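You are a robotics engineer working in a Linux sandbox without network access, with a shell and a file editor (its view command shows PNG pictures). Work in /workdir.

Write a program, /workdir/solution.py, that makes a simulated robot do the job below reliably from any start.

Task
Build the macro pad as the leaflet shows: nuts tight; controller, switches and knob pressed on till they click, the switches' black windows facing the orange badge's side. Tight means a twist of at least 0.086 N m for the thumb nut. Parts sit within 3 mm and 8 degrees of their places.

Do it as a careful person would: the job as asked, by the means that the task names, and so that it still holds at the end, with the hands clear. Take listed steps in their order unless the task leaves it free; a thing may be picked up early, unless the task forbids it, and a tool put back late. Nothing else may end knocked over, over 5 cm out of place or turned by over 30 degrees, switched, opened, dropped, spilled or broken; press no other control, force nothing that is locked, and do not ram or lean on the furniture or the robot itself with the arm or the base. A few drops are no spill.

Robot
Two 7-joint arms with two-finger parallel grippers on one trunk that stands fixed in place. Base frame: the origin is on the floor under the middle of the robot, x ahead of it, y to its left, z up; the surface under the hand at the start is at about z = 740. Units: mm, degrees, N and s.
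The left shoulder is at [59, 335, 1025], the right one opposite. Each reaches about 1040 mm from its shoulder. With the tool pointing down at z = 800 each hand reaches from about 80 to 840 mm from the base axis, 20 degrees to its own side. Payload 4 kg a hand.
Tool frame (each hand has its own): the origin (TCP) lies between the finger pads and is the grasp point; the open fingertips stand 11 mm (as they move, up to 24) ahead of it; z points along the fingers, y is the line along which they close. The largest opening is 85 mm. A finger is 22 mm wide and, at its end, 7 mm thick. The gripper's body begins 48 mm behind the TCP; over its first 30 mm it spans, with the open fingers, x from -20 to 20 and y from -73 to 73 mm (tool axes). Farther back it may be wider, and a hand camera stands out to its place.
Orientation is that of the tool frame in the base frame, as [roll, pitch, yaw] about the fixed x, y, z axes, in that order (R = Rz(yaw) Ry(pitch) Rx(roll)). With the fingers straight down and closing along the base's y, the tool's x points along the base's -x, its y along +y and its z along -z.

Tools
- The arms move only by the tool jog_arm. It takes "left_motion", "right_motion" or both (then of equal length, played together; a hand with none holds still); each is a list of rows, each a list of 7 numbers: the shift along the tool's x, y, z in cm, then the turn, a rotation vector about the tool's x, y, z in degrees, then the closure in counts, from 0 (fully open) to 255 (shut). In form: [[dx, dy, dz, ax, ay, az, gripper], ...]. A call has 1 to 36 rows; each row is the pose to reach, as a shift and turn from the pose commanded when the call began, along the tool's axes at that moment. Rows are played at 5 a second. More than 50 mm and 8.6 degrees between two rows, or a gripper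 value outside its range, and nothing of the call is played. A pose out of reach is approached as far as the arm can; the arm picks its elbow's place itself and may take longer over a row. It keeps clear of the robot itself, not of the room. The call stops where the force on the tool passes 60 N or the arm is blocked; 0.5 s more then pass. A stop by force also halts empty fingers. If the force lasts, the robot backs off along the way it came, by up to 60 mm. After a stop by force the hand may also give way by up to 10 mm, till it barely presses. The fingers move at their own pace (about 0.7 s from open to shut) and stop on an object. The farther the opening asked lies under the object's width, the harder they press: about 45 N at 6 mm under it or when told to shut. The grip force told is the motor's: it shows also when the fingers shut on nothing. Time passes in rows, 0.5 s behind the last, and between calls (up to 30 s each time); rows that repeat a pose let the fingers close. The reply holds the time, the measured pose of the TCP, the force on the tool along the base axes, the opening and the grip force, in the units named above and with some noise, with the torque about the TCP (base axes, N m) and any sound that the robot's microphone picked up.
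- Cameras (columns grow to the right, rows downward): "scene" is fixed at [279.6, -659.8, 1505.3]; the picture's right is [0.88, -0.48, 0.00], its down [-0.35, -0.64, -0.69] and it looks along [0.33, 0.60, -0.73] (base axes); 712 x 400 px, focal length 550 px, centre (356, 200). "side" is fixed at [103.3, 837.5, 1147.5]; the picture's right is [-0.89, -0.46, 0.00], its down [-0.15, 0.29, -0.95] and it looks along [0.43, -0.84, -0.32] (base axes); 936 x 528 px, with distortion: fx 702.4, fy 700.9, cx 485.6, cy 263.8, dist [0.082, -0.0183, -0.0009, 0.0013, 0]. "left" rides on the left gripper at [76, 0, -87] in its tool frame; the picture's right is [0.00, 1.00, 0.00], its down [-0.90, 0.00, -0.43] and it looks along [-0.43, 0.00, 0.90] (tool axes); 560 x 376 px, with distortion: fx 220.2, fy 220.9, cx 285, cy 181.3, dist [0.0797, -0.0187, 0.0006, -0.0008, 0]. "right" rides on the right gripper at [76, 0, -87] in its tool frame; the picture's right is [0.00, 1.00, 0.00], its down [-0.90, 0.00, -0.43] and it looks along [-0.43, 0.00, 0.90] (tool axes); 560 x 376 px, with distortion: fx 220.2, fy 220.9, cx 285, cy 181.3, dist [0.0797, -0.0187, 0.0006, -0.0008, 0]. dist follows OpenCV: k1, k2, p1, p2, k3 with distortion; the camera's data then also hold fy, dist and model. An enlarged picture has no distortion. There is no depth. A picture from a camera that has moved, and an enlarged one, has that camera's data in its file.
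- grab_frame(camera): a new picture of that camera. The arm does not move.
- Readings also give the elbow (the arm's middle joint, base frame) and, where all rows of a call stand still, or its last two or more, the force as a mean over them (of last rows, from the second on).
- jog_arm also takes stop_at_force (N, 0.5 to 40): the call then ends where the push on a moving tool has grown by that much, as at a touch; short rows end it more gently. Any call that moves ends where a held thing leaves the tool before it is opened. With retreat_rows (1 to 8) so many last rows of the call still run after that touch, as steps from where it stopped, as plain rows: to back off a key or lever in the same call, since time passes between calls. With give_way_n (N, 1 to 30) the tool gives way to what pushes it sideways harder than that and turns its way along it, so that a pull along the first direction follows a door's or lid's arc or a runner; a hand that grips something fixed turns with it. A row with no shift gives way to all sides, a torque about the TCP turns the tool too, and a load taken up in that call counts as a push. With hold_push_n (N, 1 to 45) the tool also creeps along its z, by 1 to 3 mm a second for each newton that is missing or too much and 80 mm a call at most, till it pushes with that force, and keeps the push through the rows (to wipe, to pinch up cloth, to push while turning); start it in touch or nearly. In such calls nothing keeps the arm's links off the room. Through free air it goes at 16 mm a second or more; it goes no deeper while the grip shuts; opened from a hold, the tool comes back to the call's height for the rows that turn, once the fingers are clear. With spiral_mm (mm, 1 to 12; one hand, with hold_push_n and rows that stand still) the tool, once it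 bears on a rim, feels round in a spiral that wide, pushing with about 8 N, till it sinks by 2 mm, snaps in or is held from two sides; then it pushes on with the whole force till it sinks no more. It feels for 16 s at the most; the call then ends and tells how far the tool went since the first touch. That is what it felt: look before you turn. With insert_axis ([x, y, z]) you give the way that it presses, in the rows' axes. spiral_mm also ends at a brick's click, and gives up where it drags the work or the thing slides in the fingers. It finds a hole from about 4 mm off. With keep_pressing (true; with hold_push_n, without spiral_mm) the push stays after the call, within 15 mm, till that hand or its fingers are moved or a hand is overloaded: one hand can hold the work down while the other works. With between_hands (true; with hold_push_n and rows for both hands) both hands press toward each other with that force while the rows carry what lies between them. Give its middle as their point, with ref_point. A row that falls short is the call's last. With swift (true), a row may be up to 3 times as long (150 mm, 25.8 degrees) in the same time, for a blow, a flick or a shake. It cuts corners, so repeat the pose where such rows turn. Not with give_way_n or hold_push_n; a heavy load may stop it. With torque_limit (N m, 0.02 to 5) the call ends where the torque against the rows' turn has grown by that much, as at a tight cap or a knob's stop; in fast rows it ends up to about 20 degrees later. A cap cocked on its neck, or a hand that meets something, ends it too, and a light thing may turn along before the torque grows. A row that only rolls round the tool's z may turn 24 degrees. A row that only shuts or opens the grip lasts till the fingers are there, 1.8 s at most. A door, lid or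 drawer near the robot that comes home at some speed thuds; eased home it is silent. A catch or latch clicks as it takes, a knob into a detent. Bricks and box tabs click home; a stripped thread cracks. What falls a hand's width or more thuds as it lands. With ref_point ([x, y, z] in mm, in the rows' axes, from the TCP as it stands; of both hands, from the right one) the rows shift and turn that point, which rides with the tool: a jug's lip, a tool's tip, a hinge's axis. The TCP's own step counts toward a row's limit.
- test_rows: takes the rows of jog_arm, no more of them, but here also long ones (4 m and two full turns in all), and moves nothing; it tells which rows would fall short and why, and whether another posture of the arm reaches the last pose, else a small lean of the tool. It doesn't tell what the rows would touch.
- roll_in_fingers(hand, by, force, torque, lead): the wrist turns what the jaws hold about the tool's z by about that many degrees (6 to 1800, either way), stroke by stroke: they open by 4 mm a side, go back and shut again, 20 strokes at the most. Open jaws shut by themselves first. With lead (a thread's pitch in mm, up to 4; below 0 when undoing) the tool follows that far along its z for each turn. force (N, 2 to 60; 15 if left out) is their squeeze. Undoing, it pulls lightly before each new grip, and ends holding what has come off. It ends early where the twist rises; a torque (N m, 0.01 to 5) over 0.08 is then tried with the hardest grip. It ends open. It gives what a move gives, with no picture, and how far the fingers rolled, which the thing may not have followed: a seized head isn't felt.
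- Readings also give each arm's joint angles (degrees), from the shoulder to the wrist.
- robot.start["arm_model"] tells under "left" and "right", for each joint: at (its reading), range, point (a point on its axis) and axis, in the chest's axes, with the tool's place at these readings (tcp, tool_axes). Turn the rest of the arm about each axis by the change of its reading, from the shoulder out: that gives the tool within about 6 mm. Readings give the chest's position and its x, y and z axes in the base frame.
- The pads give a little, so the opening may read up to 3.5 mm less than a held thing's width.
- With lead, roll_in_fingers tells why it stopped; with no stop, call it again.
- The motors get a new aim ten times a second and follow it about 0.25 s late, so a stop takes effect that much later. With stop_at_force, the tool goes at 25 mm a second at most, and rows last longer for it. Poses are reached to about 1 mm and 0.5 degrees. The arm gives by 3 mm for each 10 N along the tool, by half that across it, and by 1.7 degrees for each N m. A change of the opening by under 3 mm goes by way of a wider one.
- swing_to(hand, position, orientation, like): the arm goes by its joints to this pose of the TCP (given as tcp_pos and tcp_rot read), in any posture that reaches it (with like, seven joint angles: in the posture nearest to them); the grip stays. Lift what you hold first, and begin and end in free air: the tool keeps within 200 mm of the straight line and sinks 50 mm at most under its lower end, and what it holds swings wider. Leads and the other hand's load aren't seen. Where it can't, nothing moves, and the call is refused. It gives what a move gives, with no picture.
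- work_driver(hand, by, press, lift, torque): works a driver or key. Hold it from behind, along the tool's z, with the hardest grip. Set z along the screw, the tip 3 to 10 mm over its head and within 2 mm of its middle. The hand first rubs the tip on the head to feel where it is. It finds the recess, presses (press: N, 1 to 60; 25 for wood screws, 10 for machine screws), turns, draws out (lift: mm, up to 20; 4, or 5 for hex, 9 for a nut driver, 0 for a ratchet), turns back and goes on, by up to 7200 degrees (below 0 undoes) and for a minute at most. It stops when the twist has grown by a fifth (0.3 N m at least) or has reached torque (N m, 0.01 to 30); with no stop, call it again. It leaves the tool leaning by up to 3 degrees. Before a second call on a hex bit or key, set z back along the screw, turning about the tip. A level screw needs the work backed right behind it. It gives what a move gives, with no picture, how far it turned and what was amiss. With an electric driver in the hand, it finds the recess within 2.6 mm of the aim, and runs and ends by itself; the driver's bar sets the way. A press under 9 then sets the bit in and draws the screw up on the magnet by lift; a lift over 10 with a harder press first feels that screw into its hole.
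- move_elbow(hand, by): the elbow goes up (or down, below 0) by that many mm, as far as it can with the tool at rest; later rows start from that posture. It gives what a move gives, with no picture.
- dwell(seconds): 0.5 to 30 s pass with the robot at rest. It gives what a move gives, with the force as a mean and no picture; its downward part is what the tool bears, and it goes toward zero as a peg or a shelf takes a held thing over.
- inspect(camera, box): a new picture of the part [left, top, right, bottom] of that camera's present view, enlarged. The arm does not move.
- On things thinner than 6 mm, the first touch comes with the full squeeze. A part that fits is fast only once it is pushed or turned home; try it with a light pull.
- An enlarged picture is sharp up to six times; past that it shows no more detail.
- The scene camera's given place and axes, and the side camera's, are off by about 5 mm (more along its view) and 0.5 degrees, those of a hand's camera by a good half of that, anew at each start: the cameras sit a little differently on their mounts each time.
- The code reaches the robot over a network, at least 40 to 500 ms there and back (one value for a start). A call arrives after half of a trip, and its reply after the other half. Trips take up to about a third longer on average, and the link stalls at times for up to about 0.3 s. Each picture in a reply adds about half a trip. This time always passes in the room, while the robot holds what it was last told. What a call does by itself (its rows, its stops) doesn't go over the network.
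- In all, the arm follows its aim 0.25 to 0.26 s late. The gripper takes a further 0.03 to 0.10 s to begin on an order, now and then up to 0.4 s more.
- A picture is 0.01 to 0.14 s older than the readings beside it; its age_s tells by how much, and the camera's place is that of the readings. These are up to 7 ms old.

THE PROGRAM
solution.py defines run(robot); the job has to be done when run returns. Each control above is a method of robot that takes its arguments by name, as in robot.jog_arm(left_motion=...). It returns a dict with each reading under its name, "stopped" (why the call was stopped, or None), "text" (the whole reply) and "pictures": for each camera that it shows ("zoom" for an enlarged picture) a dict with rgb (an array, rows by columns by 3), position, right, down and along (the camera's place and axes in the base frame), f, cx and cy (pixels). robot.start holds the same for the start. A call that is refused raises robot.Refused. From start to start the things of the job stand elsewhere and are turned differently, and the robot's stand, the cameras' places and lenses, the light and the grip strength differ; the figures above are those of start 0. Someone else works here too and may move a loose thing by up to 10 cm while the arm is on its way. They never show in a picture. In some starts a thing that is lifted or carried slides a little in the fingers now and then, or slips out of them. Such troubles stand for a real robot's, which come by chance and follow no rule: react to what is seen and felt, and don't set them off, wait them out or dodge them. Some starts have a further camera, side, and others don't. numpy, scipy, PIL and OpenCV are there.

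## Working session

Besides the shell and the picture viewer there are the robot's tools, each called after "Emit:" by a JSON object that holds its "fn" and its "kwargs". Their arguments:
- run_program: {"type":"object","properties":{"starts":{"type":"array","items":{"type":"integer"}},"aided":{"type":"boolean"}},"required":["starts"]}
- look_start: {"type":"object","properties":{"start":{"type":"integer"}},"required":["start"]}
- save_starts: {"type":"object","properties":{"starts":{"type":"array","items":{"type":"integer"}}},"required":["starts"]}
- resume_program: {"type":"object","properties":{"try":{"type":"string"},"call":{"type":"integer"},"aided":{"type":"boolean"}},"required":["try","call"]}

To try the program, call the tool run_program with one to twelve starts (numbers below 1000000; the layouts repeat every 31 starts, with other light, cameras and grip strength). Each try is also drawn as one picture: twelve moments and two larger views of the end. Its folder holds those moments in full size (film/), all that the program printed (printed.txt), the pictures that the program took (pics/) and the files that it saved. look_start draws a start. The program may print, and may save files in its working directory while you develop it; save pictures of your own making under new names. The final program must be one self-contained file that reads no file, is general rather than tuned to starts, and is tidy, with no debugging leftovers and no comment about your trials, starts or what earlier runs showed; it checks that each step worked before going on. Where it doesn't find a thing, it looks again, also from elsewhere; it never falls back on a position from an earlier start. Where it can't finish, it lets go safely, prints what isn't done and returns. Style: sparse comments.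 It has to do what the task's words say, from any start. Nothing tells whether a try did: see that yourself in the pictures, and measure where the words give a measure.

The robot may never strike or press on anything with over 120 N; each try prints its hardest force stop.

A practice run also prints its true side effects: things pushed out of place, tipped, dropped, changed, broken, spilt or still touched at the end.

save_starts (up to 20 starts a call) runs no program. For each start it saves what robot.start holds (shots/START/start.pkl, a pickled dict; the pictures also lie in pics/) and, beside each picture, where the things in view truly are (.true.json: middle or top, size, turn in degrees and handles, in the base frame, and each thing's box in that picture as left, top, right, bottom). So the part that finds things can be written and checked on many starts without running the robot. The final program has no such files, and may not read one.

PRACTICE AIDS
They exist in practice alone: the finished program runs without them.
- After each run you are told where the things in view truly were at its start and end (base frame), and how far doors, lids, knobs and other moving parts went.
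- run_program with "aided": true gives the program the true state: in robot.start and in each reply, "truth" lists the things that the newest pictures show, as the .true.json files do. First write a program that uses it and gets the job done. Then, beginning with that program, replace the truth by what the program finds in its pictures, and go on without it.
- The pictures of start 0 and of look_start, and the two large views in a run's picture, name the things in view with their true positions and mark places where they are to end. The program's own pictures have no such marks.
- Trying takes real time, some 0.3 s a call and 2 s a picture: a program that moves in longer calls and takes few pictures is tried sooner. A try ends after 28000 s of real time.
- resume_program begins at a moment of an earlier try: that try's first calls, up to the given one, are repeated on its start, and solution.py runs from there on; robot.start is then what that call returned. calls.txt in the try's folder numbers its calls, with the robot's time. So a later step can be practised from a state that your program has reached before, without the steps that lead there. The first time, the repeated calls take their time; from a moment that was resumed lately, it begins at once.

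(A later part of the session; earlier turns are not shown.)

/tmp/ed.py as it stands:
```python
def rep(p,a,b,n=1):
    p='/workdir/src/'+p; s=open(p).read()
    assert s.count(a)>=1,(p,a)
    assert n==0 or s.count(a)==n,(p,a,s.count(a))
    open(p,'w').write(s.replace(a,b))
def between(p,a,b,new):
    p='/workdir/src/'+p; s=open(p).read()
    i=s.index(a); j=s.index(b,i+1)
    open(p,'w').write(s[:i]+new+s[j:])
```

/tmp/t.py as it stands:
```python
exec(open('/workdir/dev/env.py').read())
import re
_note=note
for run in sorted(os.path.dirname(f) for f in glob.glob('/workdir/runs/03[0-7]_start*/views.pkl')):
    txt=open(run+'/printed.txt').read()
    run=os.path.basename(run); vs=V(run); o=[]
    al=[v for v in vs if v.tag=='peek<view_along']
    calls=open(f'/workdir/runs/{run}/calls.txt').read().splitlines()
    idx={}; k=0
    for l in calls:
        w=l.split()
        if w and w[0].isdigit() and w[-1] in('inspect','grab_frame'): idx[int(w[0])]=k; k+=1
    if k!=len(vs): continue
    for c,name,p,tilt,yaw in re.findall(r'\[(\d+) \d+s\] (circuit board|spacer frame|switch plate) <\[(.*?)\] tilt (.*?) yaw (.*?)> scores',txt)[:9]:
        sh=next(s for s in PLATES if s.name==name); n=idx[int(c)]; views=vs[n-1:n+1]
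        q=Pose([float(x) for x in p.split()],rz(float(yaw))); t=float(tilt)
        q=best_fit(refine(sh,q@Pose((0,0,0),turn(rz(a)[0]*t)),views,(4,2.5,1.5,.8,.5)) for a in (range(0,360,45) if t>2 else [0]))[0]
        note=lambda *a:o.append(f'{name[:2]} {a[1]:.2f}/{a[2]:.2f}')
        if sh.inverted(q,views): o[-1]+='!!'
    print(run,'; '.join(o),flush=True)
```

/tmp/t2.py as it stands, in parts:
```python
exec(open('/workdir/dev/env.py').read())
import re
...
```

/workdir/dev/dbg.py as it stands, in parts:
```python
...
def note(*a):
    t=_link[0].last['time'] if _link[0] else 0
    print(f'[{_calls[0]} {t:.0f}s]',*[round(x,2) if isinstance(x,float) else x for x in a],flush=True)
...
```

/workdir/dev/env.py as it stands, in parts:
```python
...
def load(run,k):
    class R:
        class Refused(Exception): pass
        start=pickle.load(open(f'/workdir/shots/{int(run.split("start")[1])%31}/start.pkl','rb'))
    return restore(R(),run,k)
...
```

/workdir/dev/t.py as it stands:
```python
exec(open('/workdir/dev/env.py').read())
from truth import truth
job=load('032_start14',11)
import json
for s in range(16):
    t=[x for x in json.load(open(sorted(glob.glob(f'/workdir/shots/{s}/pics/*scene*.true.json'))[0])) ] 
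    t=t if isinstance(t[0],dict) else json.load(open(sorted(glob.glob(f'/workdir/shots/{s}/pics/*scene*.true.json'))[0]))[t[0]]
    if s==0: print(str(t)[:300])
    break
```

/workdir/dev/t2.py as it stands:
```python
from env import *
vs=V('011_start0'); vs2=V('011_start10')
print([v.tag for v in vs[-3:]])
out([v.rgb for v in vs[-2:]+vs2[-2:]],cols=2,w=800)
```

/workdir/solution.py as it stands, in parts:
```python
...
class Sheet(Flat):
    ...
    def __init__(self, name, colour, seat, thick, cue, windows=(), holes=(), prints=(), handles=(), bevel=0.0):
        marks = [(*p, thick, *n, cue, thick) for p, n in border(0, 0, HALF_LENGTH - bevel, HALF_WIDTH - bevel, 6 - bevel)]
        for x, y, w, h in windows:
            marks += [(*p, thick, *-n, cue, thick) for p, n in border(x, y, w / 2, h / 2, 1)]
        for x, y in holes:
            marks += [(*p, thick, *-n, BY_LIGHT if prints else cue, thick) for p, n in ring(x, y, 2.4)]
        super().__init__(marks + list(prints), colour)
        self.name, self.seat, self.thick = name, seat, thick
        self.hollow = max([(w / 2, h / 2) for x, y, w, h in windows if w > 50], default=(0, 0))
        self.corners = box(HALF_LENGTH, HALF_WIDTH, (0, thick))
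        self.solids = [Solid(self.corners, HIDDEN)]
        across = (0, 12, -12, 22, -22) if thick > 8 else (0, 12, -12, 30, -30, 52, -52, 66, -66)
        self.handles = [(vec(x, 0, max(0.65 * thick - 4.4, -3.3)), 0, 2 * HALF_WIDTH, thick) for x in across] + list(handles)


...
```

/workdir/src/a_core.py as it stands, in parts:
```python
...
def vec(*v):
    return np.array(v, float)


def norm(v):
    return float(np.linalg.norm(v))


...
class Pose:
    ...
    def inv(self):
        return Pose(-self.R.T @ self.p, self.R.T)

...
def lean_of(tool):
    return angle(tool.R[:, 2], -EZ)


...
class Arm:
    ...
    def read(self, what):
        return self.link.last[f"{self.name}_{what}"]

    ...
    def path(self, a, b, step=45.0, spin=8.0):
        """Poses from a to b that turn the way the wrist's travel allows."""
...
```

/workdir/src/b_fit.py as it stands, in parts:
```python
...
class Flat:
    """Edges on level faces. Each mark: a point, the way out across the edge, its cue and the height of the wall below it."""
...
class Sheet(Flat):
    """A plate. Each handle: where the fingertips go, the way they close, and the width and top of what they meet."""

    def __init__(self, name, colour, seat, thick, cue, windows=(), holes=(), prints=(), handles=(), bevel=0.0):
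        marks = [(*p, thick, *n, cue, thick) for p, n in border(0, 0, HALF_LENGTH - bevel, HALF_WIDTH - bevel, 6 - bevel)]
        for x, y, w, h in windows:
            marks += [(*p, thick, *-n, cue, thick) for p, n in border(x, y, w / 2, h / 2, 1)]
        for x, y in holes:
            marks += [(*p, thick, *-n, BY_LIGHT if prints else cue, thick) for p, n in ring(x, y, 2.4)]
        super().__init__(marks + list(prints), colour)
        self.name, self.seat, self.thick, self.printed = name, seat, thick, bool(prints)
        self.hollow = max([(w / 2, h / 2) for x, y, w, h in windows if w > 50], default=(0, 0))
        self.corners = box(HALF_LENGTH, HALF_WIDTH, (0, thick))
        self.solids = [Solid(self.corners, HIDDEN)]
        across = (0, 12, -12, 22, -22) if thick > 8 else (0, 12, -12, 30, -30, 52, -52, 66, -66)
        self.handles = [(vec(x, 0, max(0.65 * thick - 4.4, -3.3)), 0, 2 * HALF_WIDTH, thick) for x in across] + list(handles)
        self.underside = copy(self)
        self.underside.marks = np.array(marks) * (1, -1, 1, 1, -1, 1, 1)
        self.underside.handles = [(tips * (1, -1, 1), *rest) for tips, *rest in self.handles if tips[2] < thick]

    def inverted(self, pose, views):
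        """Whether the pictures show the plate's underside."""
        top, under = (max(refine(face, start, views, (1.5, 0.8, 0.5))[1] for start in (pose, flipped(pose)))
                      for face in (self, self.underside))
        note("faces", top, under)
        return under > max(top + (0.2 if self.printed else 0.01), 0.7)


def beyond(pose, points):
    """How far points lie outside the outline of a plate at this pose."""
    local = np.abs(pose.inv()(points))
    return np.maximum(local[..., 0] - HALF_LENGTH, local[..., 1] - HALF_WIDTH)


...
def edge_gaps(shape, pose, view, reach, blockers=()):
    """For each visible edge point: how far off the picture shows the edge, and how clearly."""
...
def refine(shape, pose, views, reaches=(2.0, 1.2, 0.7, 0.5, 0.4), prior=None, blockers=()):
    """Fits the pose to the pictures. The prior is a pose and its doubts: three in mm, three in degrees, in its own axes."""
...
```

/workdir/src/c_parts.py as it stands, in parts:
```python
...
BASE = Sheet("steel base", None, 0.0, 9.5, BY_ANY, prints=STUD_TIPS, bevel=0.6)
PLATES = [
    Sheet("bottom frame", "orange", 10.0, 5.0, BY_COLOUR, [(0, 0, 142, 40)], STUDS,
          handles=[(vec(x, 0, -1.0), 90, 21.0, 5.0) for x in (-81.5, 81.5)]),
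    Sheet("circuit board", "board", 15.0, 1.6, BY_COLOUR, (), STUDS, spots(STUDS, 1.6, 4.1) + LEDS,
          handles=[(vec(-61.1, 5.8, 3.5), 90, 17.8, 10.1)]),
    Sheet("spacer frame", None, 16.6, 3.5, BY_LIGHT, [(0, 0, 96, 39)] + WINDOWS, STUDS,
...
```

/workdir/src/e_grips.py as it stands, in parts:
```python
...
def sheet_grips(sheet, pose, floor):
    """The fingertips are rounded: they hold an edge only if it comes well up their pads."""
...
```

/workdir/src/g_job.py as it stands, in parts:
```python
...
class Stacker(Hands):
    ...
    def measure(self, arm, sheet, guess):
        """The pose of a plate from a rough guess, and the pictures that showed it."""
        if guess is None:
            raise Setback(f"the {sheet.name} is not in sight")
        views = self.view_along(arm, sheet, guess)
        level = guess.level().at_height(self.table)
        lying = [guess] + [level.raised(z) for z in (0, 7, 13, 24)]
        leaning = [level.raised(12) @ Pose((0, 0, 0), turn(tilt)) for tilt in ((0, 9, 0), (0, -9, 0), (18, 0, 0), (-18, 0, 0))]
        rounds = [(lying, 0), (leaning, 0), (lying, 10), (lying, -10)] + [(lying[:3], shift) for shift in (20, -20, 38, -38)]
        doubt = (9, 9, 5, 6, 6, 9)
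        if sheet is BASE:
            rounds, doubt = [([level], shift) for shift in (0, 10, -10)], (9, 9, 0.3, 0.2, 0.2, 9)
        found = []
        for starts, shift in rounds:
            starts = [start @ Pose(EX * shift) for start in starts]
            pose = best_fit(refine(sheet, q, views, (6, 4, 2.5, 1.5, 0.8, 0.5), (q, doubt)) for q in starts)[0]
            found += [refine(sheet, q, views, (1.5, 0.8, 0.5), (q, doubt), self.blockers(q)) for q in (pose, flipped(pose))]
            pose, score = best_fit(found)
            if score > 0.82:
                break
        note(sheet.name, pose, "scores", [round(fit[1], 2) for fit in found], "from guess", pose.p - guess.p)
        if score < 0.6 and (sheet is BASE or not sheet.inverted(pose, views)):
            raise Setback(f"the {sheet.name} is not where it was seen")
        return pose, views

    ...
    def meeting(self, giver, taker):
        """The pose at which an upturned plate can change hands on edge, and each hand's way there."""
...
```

```bash
cd /workdir && python3 - <<'E'
import sys; sys.path.insert(0,'/workdir/dev')
from ed import *
rep('b_fit','''        self.name, self.seat, self.thick, self.printed = name, seat, thick, bool(prints)
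''','''        self.name, self.seat, self.thick = name, seat, thick
''')
between('b_fit','''        self.underside.marks =''','''def beyond''','''        self.underside.marks = np.array(marks) * self.MIRROR
        self.underside.handles = [(tips * self.MIRROR[:3], *rest) for tips, *rest in self.handles if tips[2] < thick]

    def showing(self, pose, views):
        """How clearly the pictures show those marks of this side that its mirror image lacks."""
        marks = np.c_[self.marks[:, :6], np.zeros(len(self.marks))]
        lone = marks[np.linalg.norm(marks[:, None] - marks * self.MIRROR, axis=2).min(1) > 1.9]
        clear = [edge for view in views if len(lone) for edge in edge_gaps(Flat(lone, self.colour), pose, view, 0.8)[3]]
        note("side", len(clear), float(np.mean(clear or 0)))
        return np.mean(clear) if clear else 0.9

    def inverted(self, pose, views):
        pose, score = refine(self.underside, pose, views, (1.5, 0.8, 0.5))
        return score > 0.7 and self.underside.showing(pose, views) > self.showing(pose, views) + 0.3


''')
rep('b_fit','''the width and top of what they meet."""
''','''the width and top of what they meet."""
    MIRROR = vec(1, -1, 1, 1, -1, 1, 1)
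''')
rep('g_job','(sheet is BASE or not sheet.inverted(pose, views))','not sheet.inverted(pose, views)')
s=open('/tmp/t.py').read().replace("o.append(f'{name[:2]} {a[1]:.2f}/{a[2]:.2f}')","o.append(f'{name[:2]} {a[2]:.2f}')").replace('[:9]','[:13]')
open('/tmp/t2.py','w').write(s)
E
timeout 560 python3 /tmp/t2.py
cat > /tmp/t3.py <<'E'
exec(open('/workdir/dev/env.py').read())
job=load('037_start2',6)
for giver,taker in (job.arms,job.arms[::-1]):
  for sh in PLATES[1:]:
    bad=[];n=0
    for z in (740,752):
      pose=Pose((500,0,z))
      for g in sheet_grips(sh.underside,pose,740):
        giver.load=sh; giver.held=g.tool.inv()@pose; n+=1
        job.link.last[giver.name+'_opening']=g.width
        try: job.meeting(giver,taker)
        except Setback: bad.append((g.point[0],round(lean_of(g.tool))))
    print(giver.name,sh.name,n,len(bad),sorted(set(bad)))
E
timeout 500 python3 /tmp/t3.py
```

```text
031_start3 
031_start38 
031_start7 
031_start9 
032_start0 ci 0.00; ci 1.00; sp 0.04; sp 1.00; sw 0.00; sw 0.99
032_start4 ci 0.00; ci 1.00; sp 0.06; sp 1.00; sw 0.00; sw 1.00
033_start14 ci 0.00; ci 1.00; ci 0.00; ci 1.00; sp 0.04; sp 1.00; sw 0.00; sw 1.00
033_start6 ci 0.00; ci 1.00; sp 0.03; sp 1.00; sw 0.00; sw 1.00
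036_start12 ci 0.00; ci 1.00; ci 0.00; ci 1.00; sp 0.01; sp 1.00; sw 0.02; sw 1.00
036_start2 ci 0.00; ci 1.00; sp 0.04; sp 1.00; sw 0.00; sw 1.00; sw 0.00; sw 1.00
036_start41 ci 0.00; ci 1.00; sp 0.03; sp 1.00; sp 0.02; sp 1.00; sw 0.00; sw 1.00
036_start7 ci 0.00; ci 1.00; ci 0.00; ci 1.00; ci 0.00; ci 1.00; ci 0.00; ci 1.00; ci 0.00; ci 1.00; sp 0.04; sp 1.00; sw 0.00; sw 1.00; sw 0.00; sw 1.00
037_start12 ci 0.00; ci 1.00; ci 0.00; ci 1.00; sp 0.02; sp 1.00; sw 0.00; sw 1.00
037_start2 ci 0.00; ci 1.00; sp 0.03; sp 1.00; sp 1.00; sp 0.03!!; sp 1.00; sp 0.03!!; sp 1.00; sp 0.03!!; sp 1.00; sp 0.03!!; sp 1.00; sp 0.04!!; sp 1.00; sp 0.09!!; sp 1.00; sp 0.08!!; sp 1.00; sp 0.08!!; sp 1.00; sp 0.14!!; sp 1.00; sp 0.09!!; sp 1.00; sp 0.08!!
037_start41 ci 0.00; ci 1.00; sp 0.03; sp 1.00; sw 0.00; sw 1.00; sw 0.00; sw 1.00; sw 0.00; sw 1.00; sw 0.00; sw 1.00; sw 0.00; sw 1.00; sw 0.00; sw 0.99
037_start5 ci 0.00; ci 1.00; sp 0.03; sp 1.00; sw 0.01; sw 1.00
left circuit board 852 852 [(np.float64(-66.0), 0), (np.float64(-66.0), 4), (np.float64(-66.0), 6), (np.float64(-66.0), 7), (np.float64(-66.0), 8), (np.float64(-66.0), 10), (np.float64(-66.0), 12), (np.float64(-66.0), 13), (np.float64(-66.0), 14), (np.float64(-66.0), 18), (np.float64(-66.0), 20), (np.float64(-66.0), 25), (np.float64(-66.0), 26), (np.float64(-52.0), 0), (np.float64(-52.0), 4), (np.float64(-52.0), 6), (np.float64(-52.0), 7), (np.float64(-52.0), 8), (np.float64(-52.0), 10), (np.float64(-52.0), 12), (np.float64(-52.0), 13), (np.float64(-52.0), 14), (np.float64(-52.0), 18), (np.float64(-52.0), 20), (np.float64(-52.0), 25), (np.float64(-52.0), 26), (np.float64(-30.0), 0), (np.float64(-30.0), 4), (np.float64(-30.0), 6), (np.float64(-30.0), 7), (np.float64(-30.0), 8), (np.float64(-30.0), 10), (np.float64(-30.0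), 12), (np.float64(-30.0), 13), (np.float64(-30.0), 14), (np.float64(-30.0), 18), (np.float64(-30.0), 20), (np.float64(-30.0), 25), (np.float64(-30.0), 26), (np.float64(-12.0), 0), (np.float64(-12.0), 4), (np.float64(-12.0), 6), (np.float64(-12.0), 7), (np.float64(-12.0), 8), (np.float64(-12.0), 10), (np.float64(-12.0), 12), (np.float64(-12.0), 13), (np.float64(-12.0), 14), (np.float64(-12.0), 18), (np.float64(-12.0), 20), (np.float64(-12.0), 25), (np.float64(-12.0), 26), (np.float64(-9.0), 52), (np.float64(0.0), 0), (np.float64(0.0), 4), (np.float64(0.0), 6), (np.float64(0.0), 7), (np.float64(0.0), 8), (np.float64(0.0), 10), (np.float64(0.0), 12), (np.float64(0.0), 13), (np.float64(0.0), 14), (np.float64(0.0), 18), (np.float64(0.0), 20), (np.float64(0.0), 25), (np.float64(0.0), 26), (np.float64(0.0), 52), (np.float64(9.0), 52), (np.float64(12.0), 0), (np.float64(12.0), 4), (np.float64(12.0), 6), (np.float64(12.0), 7), (np.float64(12.0), 8), (np.float64(12.0), 10), (np.float64(12.0), 12), (np.float64(12.0), 13), (np.float64(12.0), 14), (np.float64(12.0), 18), (np.float64(12.0), 20), (np.float64(12.0), 25), (np.float64(12.0), 26), (np.float64(30.0), 0), (np.float64(30.0), 4), (np.float64(30.0), 6), (np.float64(30.0), 7), (np.float64(30.0), 8), (np.float64(30.0), 10), (np.float64(30.0), 12), (np.float64(30.0), 13), (np.float64(30.0), 14), (np.float64(30.0), 18), (np.float64(30.0), 20), (np.float64(30.0), 25), (np.float64(30.0), 26), (np.float64(52.0), 0), (np.float64(52.0), 4), (np.float64(52.0), 6), (np.float64(52.0), 7), (np.float64(52.0), 8), (np.float64(52.0), 10), (np.float64(52.0), 12), (np.float64(52.0), 13), (np.float64(52.0), 14), (np.float64(52.0), 18), (np.float64(52.0), 20), (np.float64(52.0), 25), (np.float64(52.0), 26), (np.float64(66.0), 0), (np.float64(66.0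), 4), (np.float64(66.0), 6), (np.float64(66.0), 7), (np.float64(66.0), 8), (np.float64(66.0), 10), (np.float64(66.0), 12), (np.float64(66.0), 13), (np.float64(66.0), 14), (np.float64(66.0), 18), (np.float64(66.0), 20), (np.float64(66.0), 25), (np.float64(66.0), 26)]
left spacer frame 1152 1152 [(np.float64(-81.85), 0), (np.float64(-81.85), 4), (np.float64(-81.85), 6), (np.float64(-81.85), 7), (np.float64(-81.85), 8), (np.float64(-81.85), 10), (np.float64(-81.85), 12), (np.float64(-81.85), 13), (np.float64(-81.85), 14), (np.float64(-81.85), 18), (np.float64(-81.85), 20), (np.float64(-81.85), 25), (np.float64(-81.85), 26), (np.float64(-66.0), 0), (np.float64(-66.0), 4), (np.float64(-66.0), 6), (np.float64(-66.0), 7), (np.float64(-66.0), 8), (np.float64(-66.0), 10), (np.float64(-66.0), 12), (np.float64(-66.0), 13), (np.float64(-66.0), 14), (np.float64(-66.0), 18), (np.float64(-66.0), 20), (np.float64(-66.0), 25), (np.float64(-66.0), 26), (np.float64(-52.0), 0), (np.float64(-52.0), 4), (np.float64(-52.0), 6), (np.float64(-52.0), 7), (np.float64(-52.0), 8), (np.float64(-52.0), 10), (np.float64(-52.0), 12), (np.float64(-52.0), 13), (np.float64(-52.0), 14), (np.float64(-52.0), 18), (np.float64(-52.0), 20), (np.float64(-52.0), 25), (np.float64(-52.0), 26), (np.float64(-30.0), 0), (np.float64(-30.0), 4), (np.float64(-30.0), 6), (np.float64(-30.0), 7), (np.float64(-30.0), 8), (np.float64(-30.0), 10), (np.float64(-30.0), 12), (np.float64(-30.0), 13), (np.float64(-30.0), 14), (np.float64(-30.0), 18), (np.float64(-30.0), 20), (np.float64(-30.0), 25), (np.float64(-30.0), 26), (np.float64(-12.0), 0), (np.float64(-12.0), 4), (np.float64(-12.0), 6), (np.float64(-12.0), 7), (np.float64(-12.0), 8), (np.float64(-12.0), 10), (np.float64(-12.0), 12), (np.float64(-12.0), 13), (np.float64(-12.0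), 14), (np.float64(-12.0), 18), (np.float64(-12.0), 20), (np.float64(-12.0), 25), (np.float64(-12.0), 26), (np.float64(-9.0), 52), (np.float64(0.0), 0), (np.float64(0.0), 4), (np.float64(0.0), 6), (np.float64(0.0), 7), (np.float64(0.0), 8), (np.float64(0.0), 10), (np.float64(0.0), 12), (np.float64(0.0), 13), (np.float64(0.0), 14), (np.float64(0.0), 18), (np.float64(0.0), 20), (np.float64(0.0), 25), (np.float64(0.0), 26), (np.float64(0.0), 52), (np.float64(9.0), 52), (np.float64(12.0), 0), (np.float64(12.0), 4), (np.float64(12.0), 6), (np.float64(12.0), 7), (np.float64(12.0), 8), (np.float64(12.0), 10), (np.float64(12.0), 12), (np.float64(12.0), 13), (np.float64(12.0), 14), (np.float64(12.0), 18), (np.float64(12.0), 20), (np.float64(12.0), 25), (np.float64(12.0), 26), (np.float64(30.0), 0), (np.float64(30.0), 4), (np.float64(30.0), 6), (np.float64(30.0), 7), (np.float64(30.0), 8), (np.float64(30.0), 10), (np.float64(30.0), 12), (np.float64(30.0), 13), (np.float64(30.0), 14), (np.float64(30.0), 18), (np.float64(30.0), 20), (np.float64(30.0), 25), (np.float64(30.0), 26), (np.float64(52.0), 0), (np.float64(52.0), 4), (np.float64(52.0), 6), (np.float64(52.0), 7), (np.float64(52.0), 8), (np.float64(52.0), 10), (np.float64(52.0), 12), (np.float64(52.0), 13), (np.float64(52.0), 14), (np.float64(52.0), 18), (np.float64(52.0), 20), (np.float64(52.0), 25), (np.float64(52.0), 26), (np.float64(66.0), 0), (np.float64(66.0), 4), (np.float64(66.0), 6), (np.float64(66.0), 7), (np.float64(66.0), 8), (np.float64(66.0), 10), (np.float64(66.0), 12), (np.float64(66.0), 13), (np.float64(66.0), 14), (np.float64(66.0), 18), (np.float64(66.0), 20), (np.float64(66.0), 25), (np.float64(66.0), 26)]
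left switch plate 942 942 [(np.float64(-81.85), 0), (np.float64(-81.85), 4), (np.float64(-81.85), 6), (np.float64(-81.85), 7), (np.float64(-81.85), 8), (np.float64(-81.85), 10), (np.float64(-81.85), 12), (np.float64(-81.85), 13), (np.float64(-81.85), 14), (np.float64(-81.85), 18), (np.float64(-81.85), 20), (np.float64(-81.85), 25), (np.float64(-81.85), 26), (np.float64(-66.0), 0), (np.float64(-66.0), 4), (np.float64(-66.0), 6), (np.float64(-66.0), 7), (np.float64(-66.0), 8), (np.float64(-66.0), 10), (np.float64(-66.0), 12), (np.float64(-66.0), 13), (np.float64(-66.0), 14), (np.float64(-66.0), 18), (np.float64(-66.0), 20), (np.float64(-66.0), 25), (np.float64(-66.0), 26), (np.float64(-52.0), 0), (np.float64(-52.0), 4), (np.float64(-52.0), 6), (np.float64(-52.0), 7), (np.float64(-52.0), 8), (np.float64(-52.0), 10), (np.float64(-52.0), 12), (np.float64(-52.0), 13), (np.float64(-52.0), 14), (np.float64(-52.0), 18), (np.float64(-52.0), 20), (np.float64(-52.0), 25), (np.float64(-52.0), 26), (np.float64(-30.0), 0), (np.float64(-30.0), 4), (np.float64(-30.0), 6), (np.float64(-30.0), 7), (np.float64(-30.0), 8), (np.float64(-30.0), 10), (np.float64(-30.0), 12), (np.float64(-30.0), 13), (np.float64(-30.0), 14), (np.float64(-30.0), 18), (np.float64(-30.0), 20), (np.float64(-30.0), 25), (np.float64(-30.0), 26), (np.float64(-12.0), 0), (np.float64(-12.0), 4), (np.float64(-12.0), 6), (np.float64(-12.0), 7), (np.float64(-12.0), 8), (np.float64(-12.0), 10), (np.float64(-12.0), 12), (np.float64(-12.0), 13), (np.float64(-12.0), 14), (np.float64(-12.0), 18), (np.float64(-12.0), 20), (np.float64(-12.0), 25), (np.float64(-12.0), 26), (np.float64(-9.0), 52), (np.float64(0.0), 0), (np.float64(0.0), 4), (np.float64(0.0), 6), (np.float64(0.0), 7), (np.float64(0.0), 8), (np.float64(0.0), 10), (np.float64(0.0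), 12), (np.float64(0.0), 13), (np.float64(0.0), 14), (np.float64(0.0), 18), (np.float64(0.0), 20), (np.float64(0.0), 25), (np.float64(0.0), 26), (np.float64(0.0), 52), (np.float64(9.0), 52), (np.float64(12.0), 0), (np.float64(12.0), 4), (np.float64(12.0), 6), (np.float64(12.0), 7), (np.float64(12.0), 8), (np.float64(12.0), 10), (np.float64(12.0), 12), (np.float64(12.0), 13), (np.float64(12.0), 14), (np.float64(12.0), 18), (np.float64(12.0), 20), (np.float64(12.0), 25), (np.float64(12.0), 26), (np.float64(30.0), 0), (np.float64(30.0), 4), (np.float64(30.0), 6), (np.float64(30.0), 7), (np.float64(30.0), 8), (np.float64(30.0), 10), (np.float64(30.0), 12), (np.float64(30.0), 13), (np.float64(30.0), 14), (np.float64(30.0), 18), (np.float64(30.0), 20), (np.float64(30.0), 25), (np.float64(30.0), 26), (np.float64(52.0), 0), (np.float64(52.0), 4), (np.float64(52.0), 6), (np.float64(52.0), 7), (np.float64(52.0), 8), (np.float64(52.0), 10), (np.float64(52.0), 12), (np.float64(52.0), 13), (np.float64(52.0), 14), (np.float64(52.0), 18), (np.float64(52.0), 20), (np.float64(52.0), 25), (np.float64(52.0), 26), (np.float64(66.0), 0), (np.float64(66.0), 4), (np.float64(66.0), 6), (np.float64(66.0), 7), (np.float64(66.0), 8), (np.float64(66.0), 10), (np.float64(66.0), 12), (np.float64(66.0), 13), (np.float64(66.0), 14), (np.float64(66.0), 18), (np.float64(66.0), 20), (np.float64(66.0), 25), (np.float64(66.0), 26)]
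right circuit board 852 852 [(np.float64(-66.0), 0), (np.float64(-66.0), 4), (np.float64(-66.0), 6), (np.float64(-66.0), 7), (np.float64(-66.0), 8), (np.float64(-66.0), 10), (np.float64(-66.0), 12), (np.float64(-66.0), 13), (np.float64(-66.0), 14), (np.float64(-66.0), 18), (np.float64(-66.0), 20), (np.float64(-66.0), 25), (np.float64(-66.0), 26), (np.float64(-52.0), 0), (np.float64(-52.0), 4), (np.float64(-52.0), 6), (np.float64(-52.0), 7), (np.float64(-52.0), 8), (np.float64(-52.0), 10), (np.float64(-52.0), 12), (np.float64(-52.0), 13), (np.float64(-52.0), 14), (np.float64(-52.0), 18), (np.float64(-52.0), 20), (np.float64(-52.0), 25), (np.float64(-52.0), 26), (np.float64(-30.0), 0), (np.float64(-30.0), 4), (np.float64(-30.0), 6), (np.float64(-30.0), 7), (np.float64(-30.0), 8), (np.float64(-30.0), 10), (np.float64(-30.0), 12), (np.float64(-30.0), 13), (np.float64(-30.0), 14), (np.float64(-30.0), 18), (np.float64(-30.0), 20), (np.float64(-30.0), 25), (np.float64(-30.0), 26), (np.float64(-12.0), 0), (np.float64(-12.0), 4), (np.float64(-12.0), 6), (np.float64(-12.0), 7), (np.float64(-12.0), 8), (np.float64(-12.0), 10), (np.float64(-12.0), 12), (np.float64(-12.0), 13), (np.float64(-12.0), 14), (np.float64(-12.0), 18), (np.float64(-12.0), 20), (np.float64(-12.0), 25), (np.float64(-12.0), 26), (np.float64(-9.0), 52), (np.float64(0.0), 0), (np.float64(0.0), 4), (np.float64(0.0), 6), (np.float64(0.0), 7), (np.float64(0.0), 8), (np.float64(0.0), 10), (np.float64(0.0), 12), (np.float64(0.0), 13), (np.float64(0.0), 14), (np.float64(0.0), 18), (np.float64(0.0), 20), (np.float64(0.0), 25), (np.float64(0.0), 26), (np.float64(0.0), 52), (np.float64(9.0), 52), (np.float64(12.0), 0), (np.float64(12.0), 4), (np.float64(12.0), 6), (np.float64(12.0), 7), (np.float64(12.0), 8), (np.float64(12.0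), 10), (np.float64(12.0), 12), (np.float64(12.0), 13), (np.float64(12.0), 14), (np.float64(12.0), 18), (np.float64(12.0), 20), (np.float64(12.0), 25), (np.float64(12.0), 26), (np.float64(30.0), 0), (np.float64(30.0), 4), (np.float64(30.0), 6), (np.float64(30.0), 7), (np.float64(30.0), 8), (np.float64(30.0), 10), (np.float64(30.0), 12), (np.float64(30.0), 13), (np.float64(30.0), 14), (np.float64(30.0), 18), (np.float64(30.0), 20), (np.float64(30.0), 25), (np.float64(30.0), 26), (np.float64(52.0), 0), (np.float64(52.0), 4), (np.float64(52.0), 6), (np.float64(52.0), 7), (np.float64(52.0), 8), (np.float64(52.0), 10), (np.float64(52.0), 12), (np.float64(52.0), 13), (np.float64(52.0), 14), (np.float64(52.0), 18), (np.float64(52.0), 20), (np.float64(52.0), 25), (np.float64(52.0), 26), (np.float64(66.0), 0), (np.float64(66.0), 4), (np.float64(66.0), 6), (np.float64(66.0), 7), (np.float64(66.0), 8), (np.float64(66.0), 10), (np.float64(66.0), 12), (np.float64(66.0), 13), (np.float64(66.0), 14), (np.float64(66.0), 18), (np.float64(66.0), 20), (np.float64(66.0), 25), (np.float64(66.0), 26)]
right spacer frame 1152 1152 [(np.float64(-81.85), 0), (np.float64(-81.85), 4), (np.float64(-81.85), 6), (np.float64(-81.85), 7), (np.float64(-81.85), 8), (np.float64(-81.85), 10), (np.float64(-81.85), 12), (np.float64(-81.85), 13), (np.float64(-81.85), 14), (np.float64(-81.85), 18), (np.float64(-81.85), 20), (np.float64(-81.85), 25), (np.float64(-81.85), 26), (np.float64(-66.0), 0), (np.float64(-66.0), 4), (np.float64(-66.0), 6), (np.float64(-66.0), 7), (np.float64(-66.0), 8), (np.float64(-66.0), 10), (np.float64(-66.0), 12), (np.float64(-66.0), 13), (np.float64(-66.0), 14), (np.float64(-66.0), 18), (np.float64(-66.0), 20), (np.float64(-66.0), 25), (np.float64(-66.0), 26), (np.float64(-52.0), 0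), (np.float64(-52.0), 4), (np.float64(-52.0), 6), (np.float64(-52.0), 7), (np.float64(-52.0), 8), (np.float64(-52.0), 10), (np.float64(-52.0), 12), (np.float64(-52.0), 13), (np.float64(-52.0), 14), (np.float64(-52.0), 18), (np.float64(-52.0), 20), (np.float64(-52.0), 25), (np.float64(-52.0), 26), (np.float64(-30.0), 0), (np.float64(-30.0), 4), (np.float64(-30.0), 6), (np.float64(-30.0), 7), (np.float64(-30.0), 8), (np.float64(-30.0), 10), (np.float64(-30.0), 12), (np.float64(-30.0), 13), (np.float64(-30.0), 14), (np.float64(-30.0), 18), (np.float64(-30.0), 20), (np.float64(-30.0), 25), (np.float64(-30.0), 26), (np.float64(-12.0), 0), (np.float64(-12.0), 4), (np.float64(-12.0), 6), (np.float64(-12.0), 7), (np.float64(-12.0), 8), (np.float64(-12.0), 10), (np.float64(-12.0), 12), (np.float64(-12.0), 13), (np.float64(-12.0), 14), (np.float64(-12.0), 18), (np.float64(-12.0), 20), (np.float64(-12.0), 25), (np.float64(-12.0), 26), (np.float64(-9.0), 52), (np.float64(0.0), 0), (np.float64(0.0), 4), (np.float64(0.0), 6), (np.float64(0.0), 7), (np.float64(0.0), 8), (np.float64(0.0), 10), (np.float64(0.0), 12), (np.float64(0.0), 13), (np.float64(0.0), 14), (np.float64(0.0), 18), (np.float64(0.0), 20), (np.float64(0.0), 25), (np.float64(0.0), 26), (np.float64(0.0), 52), (np.float64(9.0), 52), (np.float64(12.0), 0), (np.float64(12.0), 4), (np.float64(12.0), 6), (np.float64(12.0), 7), (np.float64(12.0), 8), (np.float64(12.0), 10), (np.float64(12.0), 12), (np.float64(12.0), 13), (np.float64(12.0), 14), (np.float64(12.0), 18), (np.float64(12.0), 20), (np.float64(12.0), 25), (np.float64(12.0), 26), (np.float64(30.0), 0), (np.float64(30.0), 4), (np.float64(30.0), 6), (np.float64(30.0), 7), (np.float64(30.0), 8), (np.float64(30.0), 10), (np.float64(30.0), 12), (np.float64(30.0), 13), (np.float64(30.0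), 14), (np.float64(30.0), 18), (np.float64(30.0), 20), (np.float64(30.0), 25), (np.float64(30.0), 26), (np.float64(52.0), 0), (np.float64(52.0), 4), (np.float64(52.0), 6), (np.float64(52.0), 7), (np.float64(52.0), 8), (np.float64(52.0), 10), (np.float64(52.0), 12), (np.float64(52.0), 13), (np.float64(52.0), 14), (np.float64(52.0), 18), (np.float64(52.0), 20), (np.float64(52.0), 25), (np.float64(52.0), 26), (np.float64(66.0), 0), (np.float64(66.0), 4), (np.float64(66.0), 6), (np.float64(66.0), 7), (np.float64(66.0), 8), (np.float64(66.0), 10), (np.float64(66.0), 12), (np.float64(66.0), 13), (np.float64(66.0), 14), (np.float64(66.0), 18), (np.float64(66.0), 20), (np.float64(66.0), 25), (np.float64(66.0), 26)]
right switch plate 942 942 [(np.float64(-81.85), 0), (np.float64(-81.85), 4), (np.float64(-81.85), 6), (np.float64(-81.85), 7), (np.float64(-81.85), 8), (np.float64(-81.85), 10), (np.float64(-81.85), 12), (np.float64(-81.85), 13), (np.float64(-81.85), 14), (np.float64(-81.85), 18), (np.float64(-81.85), 20), (np.float64(-81.85), 25), (np.float64(-81.85), 26), (np.float64(-66.0), 0), (np.float64(-66.0), 4), (np.float64(-66.0), 6), (np.float64(-66.0), 7), (np.float64(-66.0), 8), (np.float64(-66.0), 10), (np.float64(-66.0), 12), (np.float64(-66.0), 13), (np.float64(-66.0), 14), (np.float64(-66.0), 18), (np.float64(-66.0), 20), (np.float64(-66.0), 25), (np.float64(-66.0), 26), (np.float64(-52.0), 0), (np.float64(-52.0), 4), (np.float64(-52.0), 6), (np.float64(-52.0), 7), (np.float64(-52.0), 8), (np.float64(-52.0), 10), (np.float64(-52.0), 12), (np.float64(-52.0), 13), (np.float64(-52.0), 14), (np.float64(-52.0), 18), (np.float64(-52.0), 20), (np.float64(-52.0), 25), (np.float64(-52.0), 26), (np.float64(-30.0), 0), (np.float64(-30.0), 4), (np.float64(-30.0), 6), (np.float64(-30.0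), 7), (np.float64(-30.0), 8), (np.float64(-30.0), 10), (np.float64(-30.0), 12), (np.float64(-30.0), 13), (np.float64(-30.0), 14), (np.float64(-30.0), 18), (np.float64(-30.0), 20), (np.float64(-30.0), 25), (np.float64(-30.0), 26), (np.float64(-12.0), 0), (np.float64(-12.0), 4), (np.float64(-12.0), 6), (np.float64(-12.0), 7), (np.float64(-12.0), 8), (np.float64(-12.0), 10), (np.float64(-12.0), 12), (np.float64(-12.0), 13), (np.float64(-12.0), 14), (np.float64(-12.0), 18), (np.float64(-12.0), 20), (np.float64(-12.0), 25), (np.float64(-12.0), 26), (np.float64(-9.0), 52), (np.float64(0.0), 0), (np.float64(0.0), 4), (np.float64(0.0), 6), (np.float64(0.0), 7), (np.float64(0.0), 8), (np.float64(0.0), 10), (np.float64(0.0), 12), (np.float64(0.0), 13), (np.float64(0.0), 14), (np.float64(0.0), 18), (np.float64(0.0), 20), (np.float64(0.0), 25), (np.float64(0.0), 26), (np.float64(0.0), 52), (np.float64(9.0), 52), (np.float64(12.0), 0), (np.float64(12.0), 4), (np.float64(12.0), 6), (np.float64(12.0), 7), (np.float64(12.0), 8), (np.float64(12.0), 10), (np.float64(12.0), 12), (np.float64(12.0), 13), (np.float64(12.0), 14), (np.float64(12.0), 18), (np.float64(12.0), 20), (np.float64(12.0), 25), (np.float64(12.0), 26), (np.float64(30.0), 0), (np.float64(30.0), 4), (np.float64(30.0), 6), (np.float64(30.0), 7), (np.float64(30.0), 8), (np.float64(30.0), 10), (np.float64(30.0), 12), (np.float64(30.0), 13), (np.float64(30.0), 14), (np.float64(30.0), 18), (np.float64(30.0), 20), (np.float64(30.0), 25), (np.float64(30.0), 26), (np.float64(52.0), 0), (np.float64(52.0), 4), (np.float64(52.0), 6), (np.float64(52.0), 7), (np.float64(52.0), 8), (np.float64(52.0), 10), (np.float64(52.0), 12), (np.float64(52.0), 13), (np.float64(52.0), 14), (np.float64(52.0), 18), (np.float64(52.0), 20), (np.float64(52.0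), 25), (np.float64(52.0), 26), (np.float64(66.0), 0), (np.float64(66.0), 4), (np.float64(66.0), 6), (np.float64(66.0), 7), (np.float64(66.0), 8), (np.float64(66.0), 10), (np.float64(66.0), 12), (np.float64(66.0), 13), (np.float64(66.0), 14), (np.float64(66.0), 18), (np.float64(66.0), 20), (np.float64(66.0), 25), (np.float64(66.0), 26)]
```

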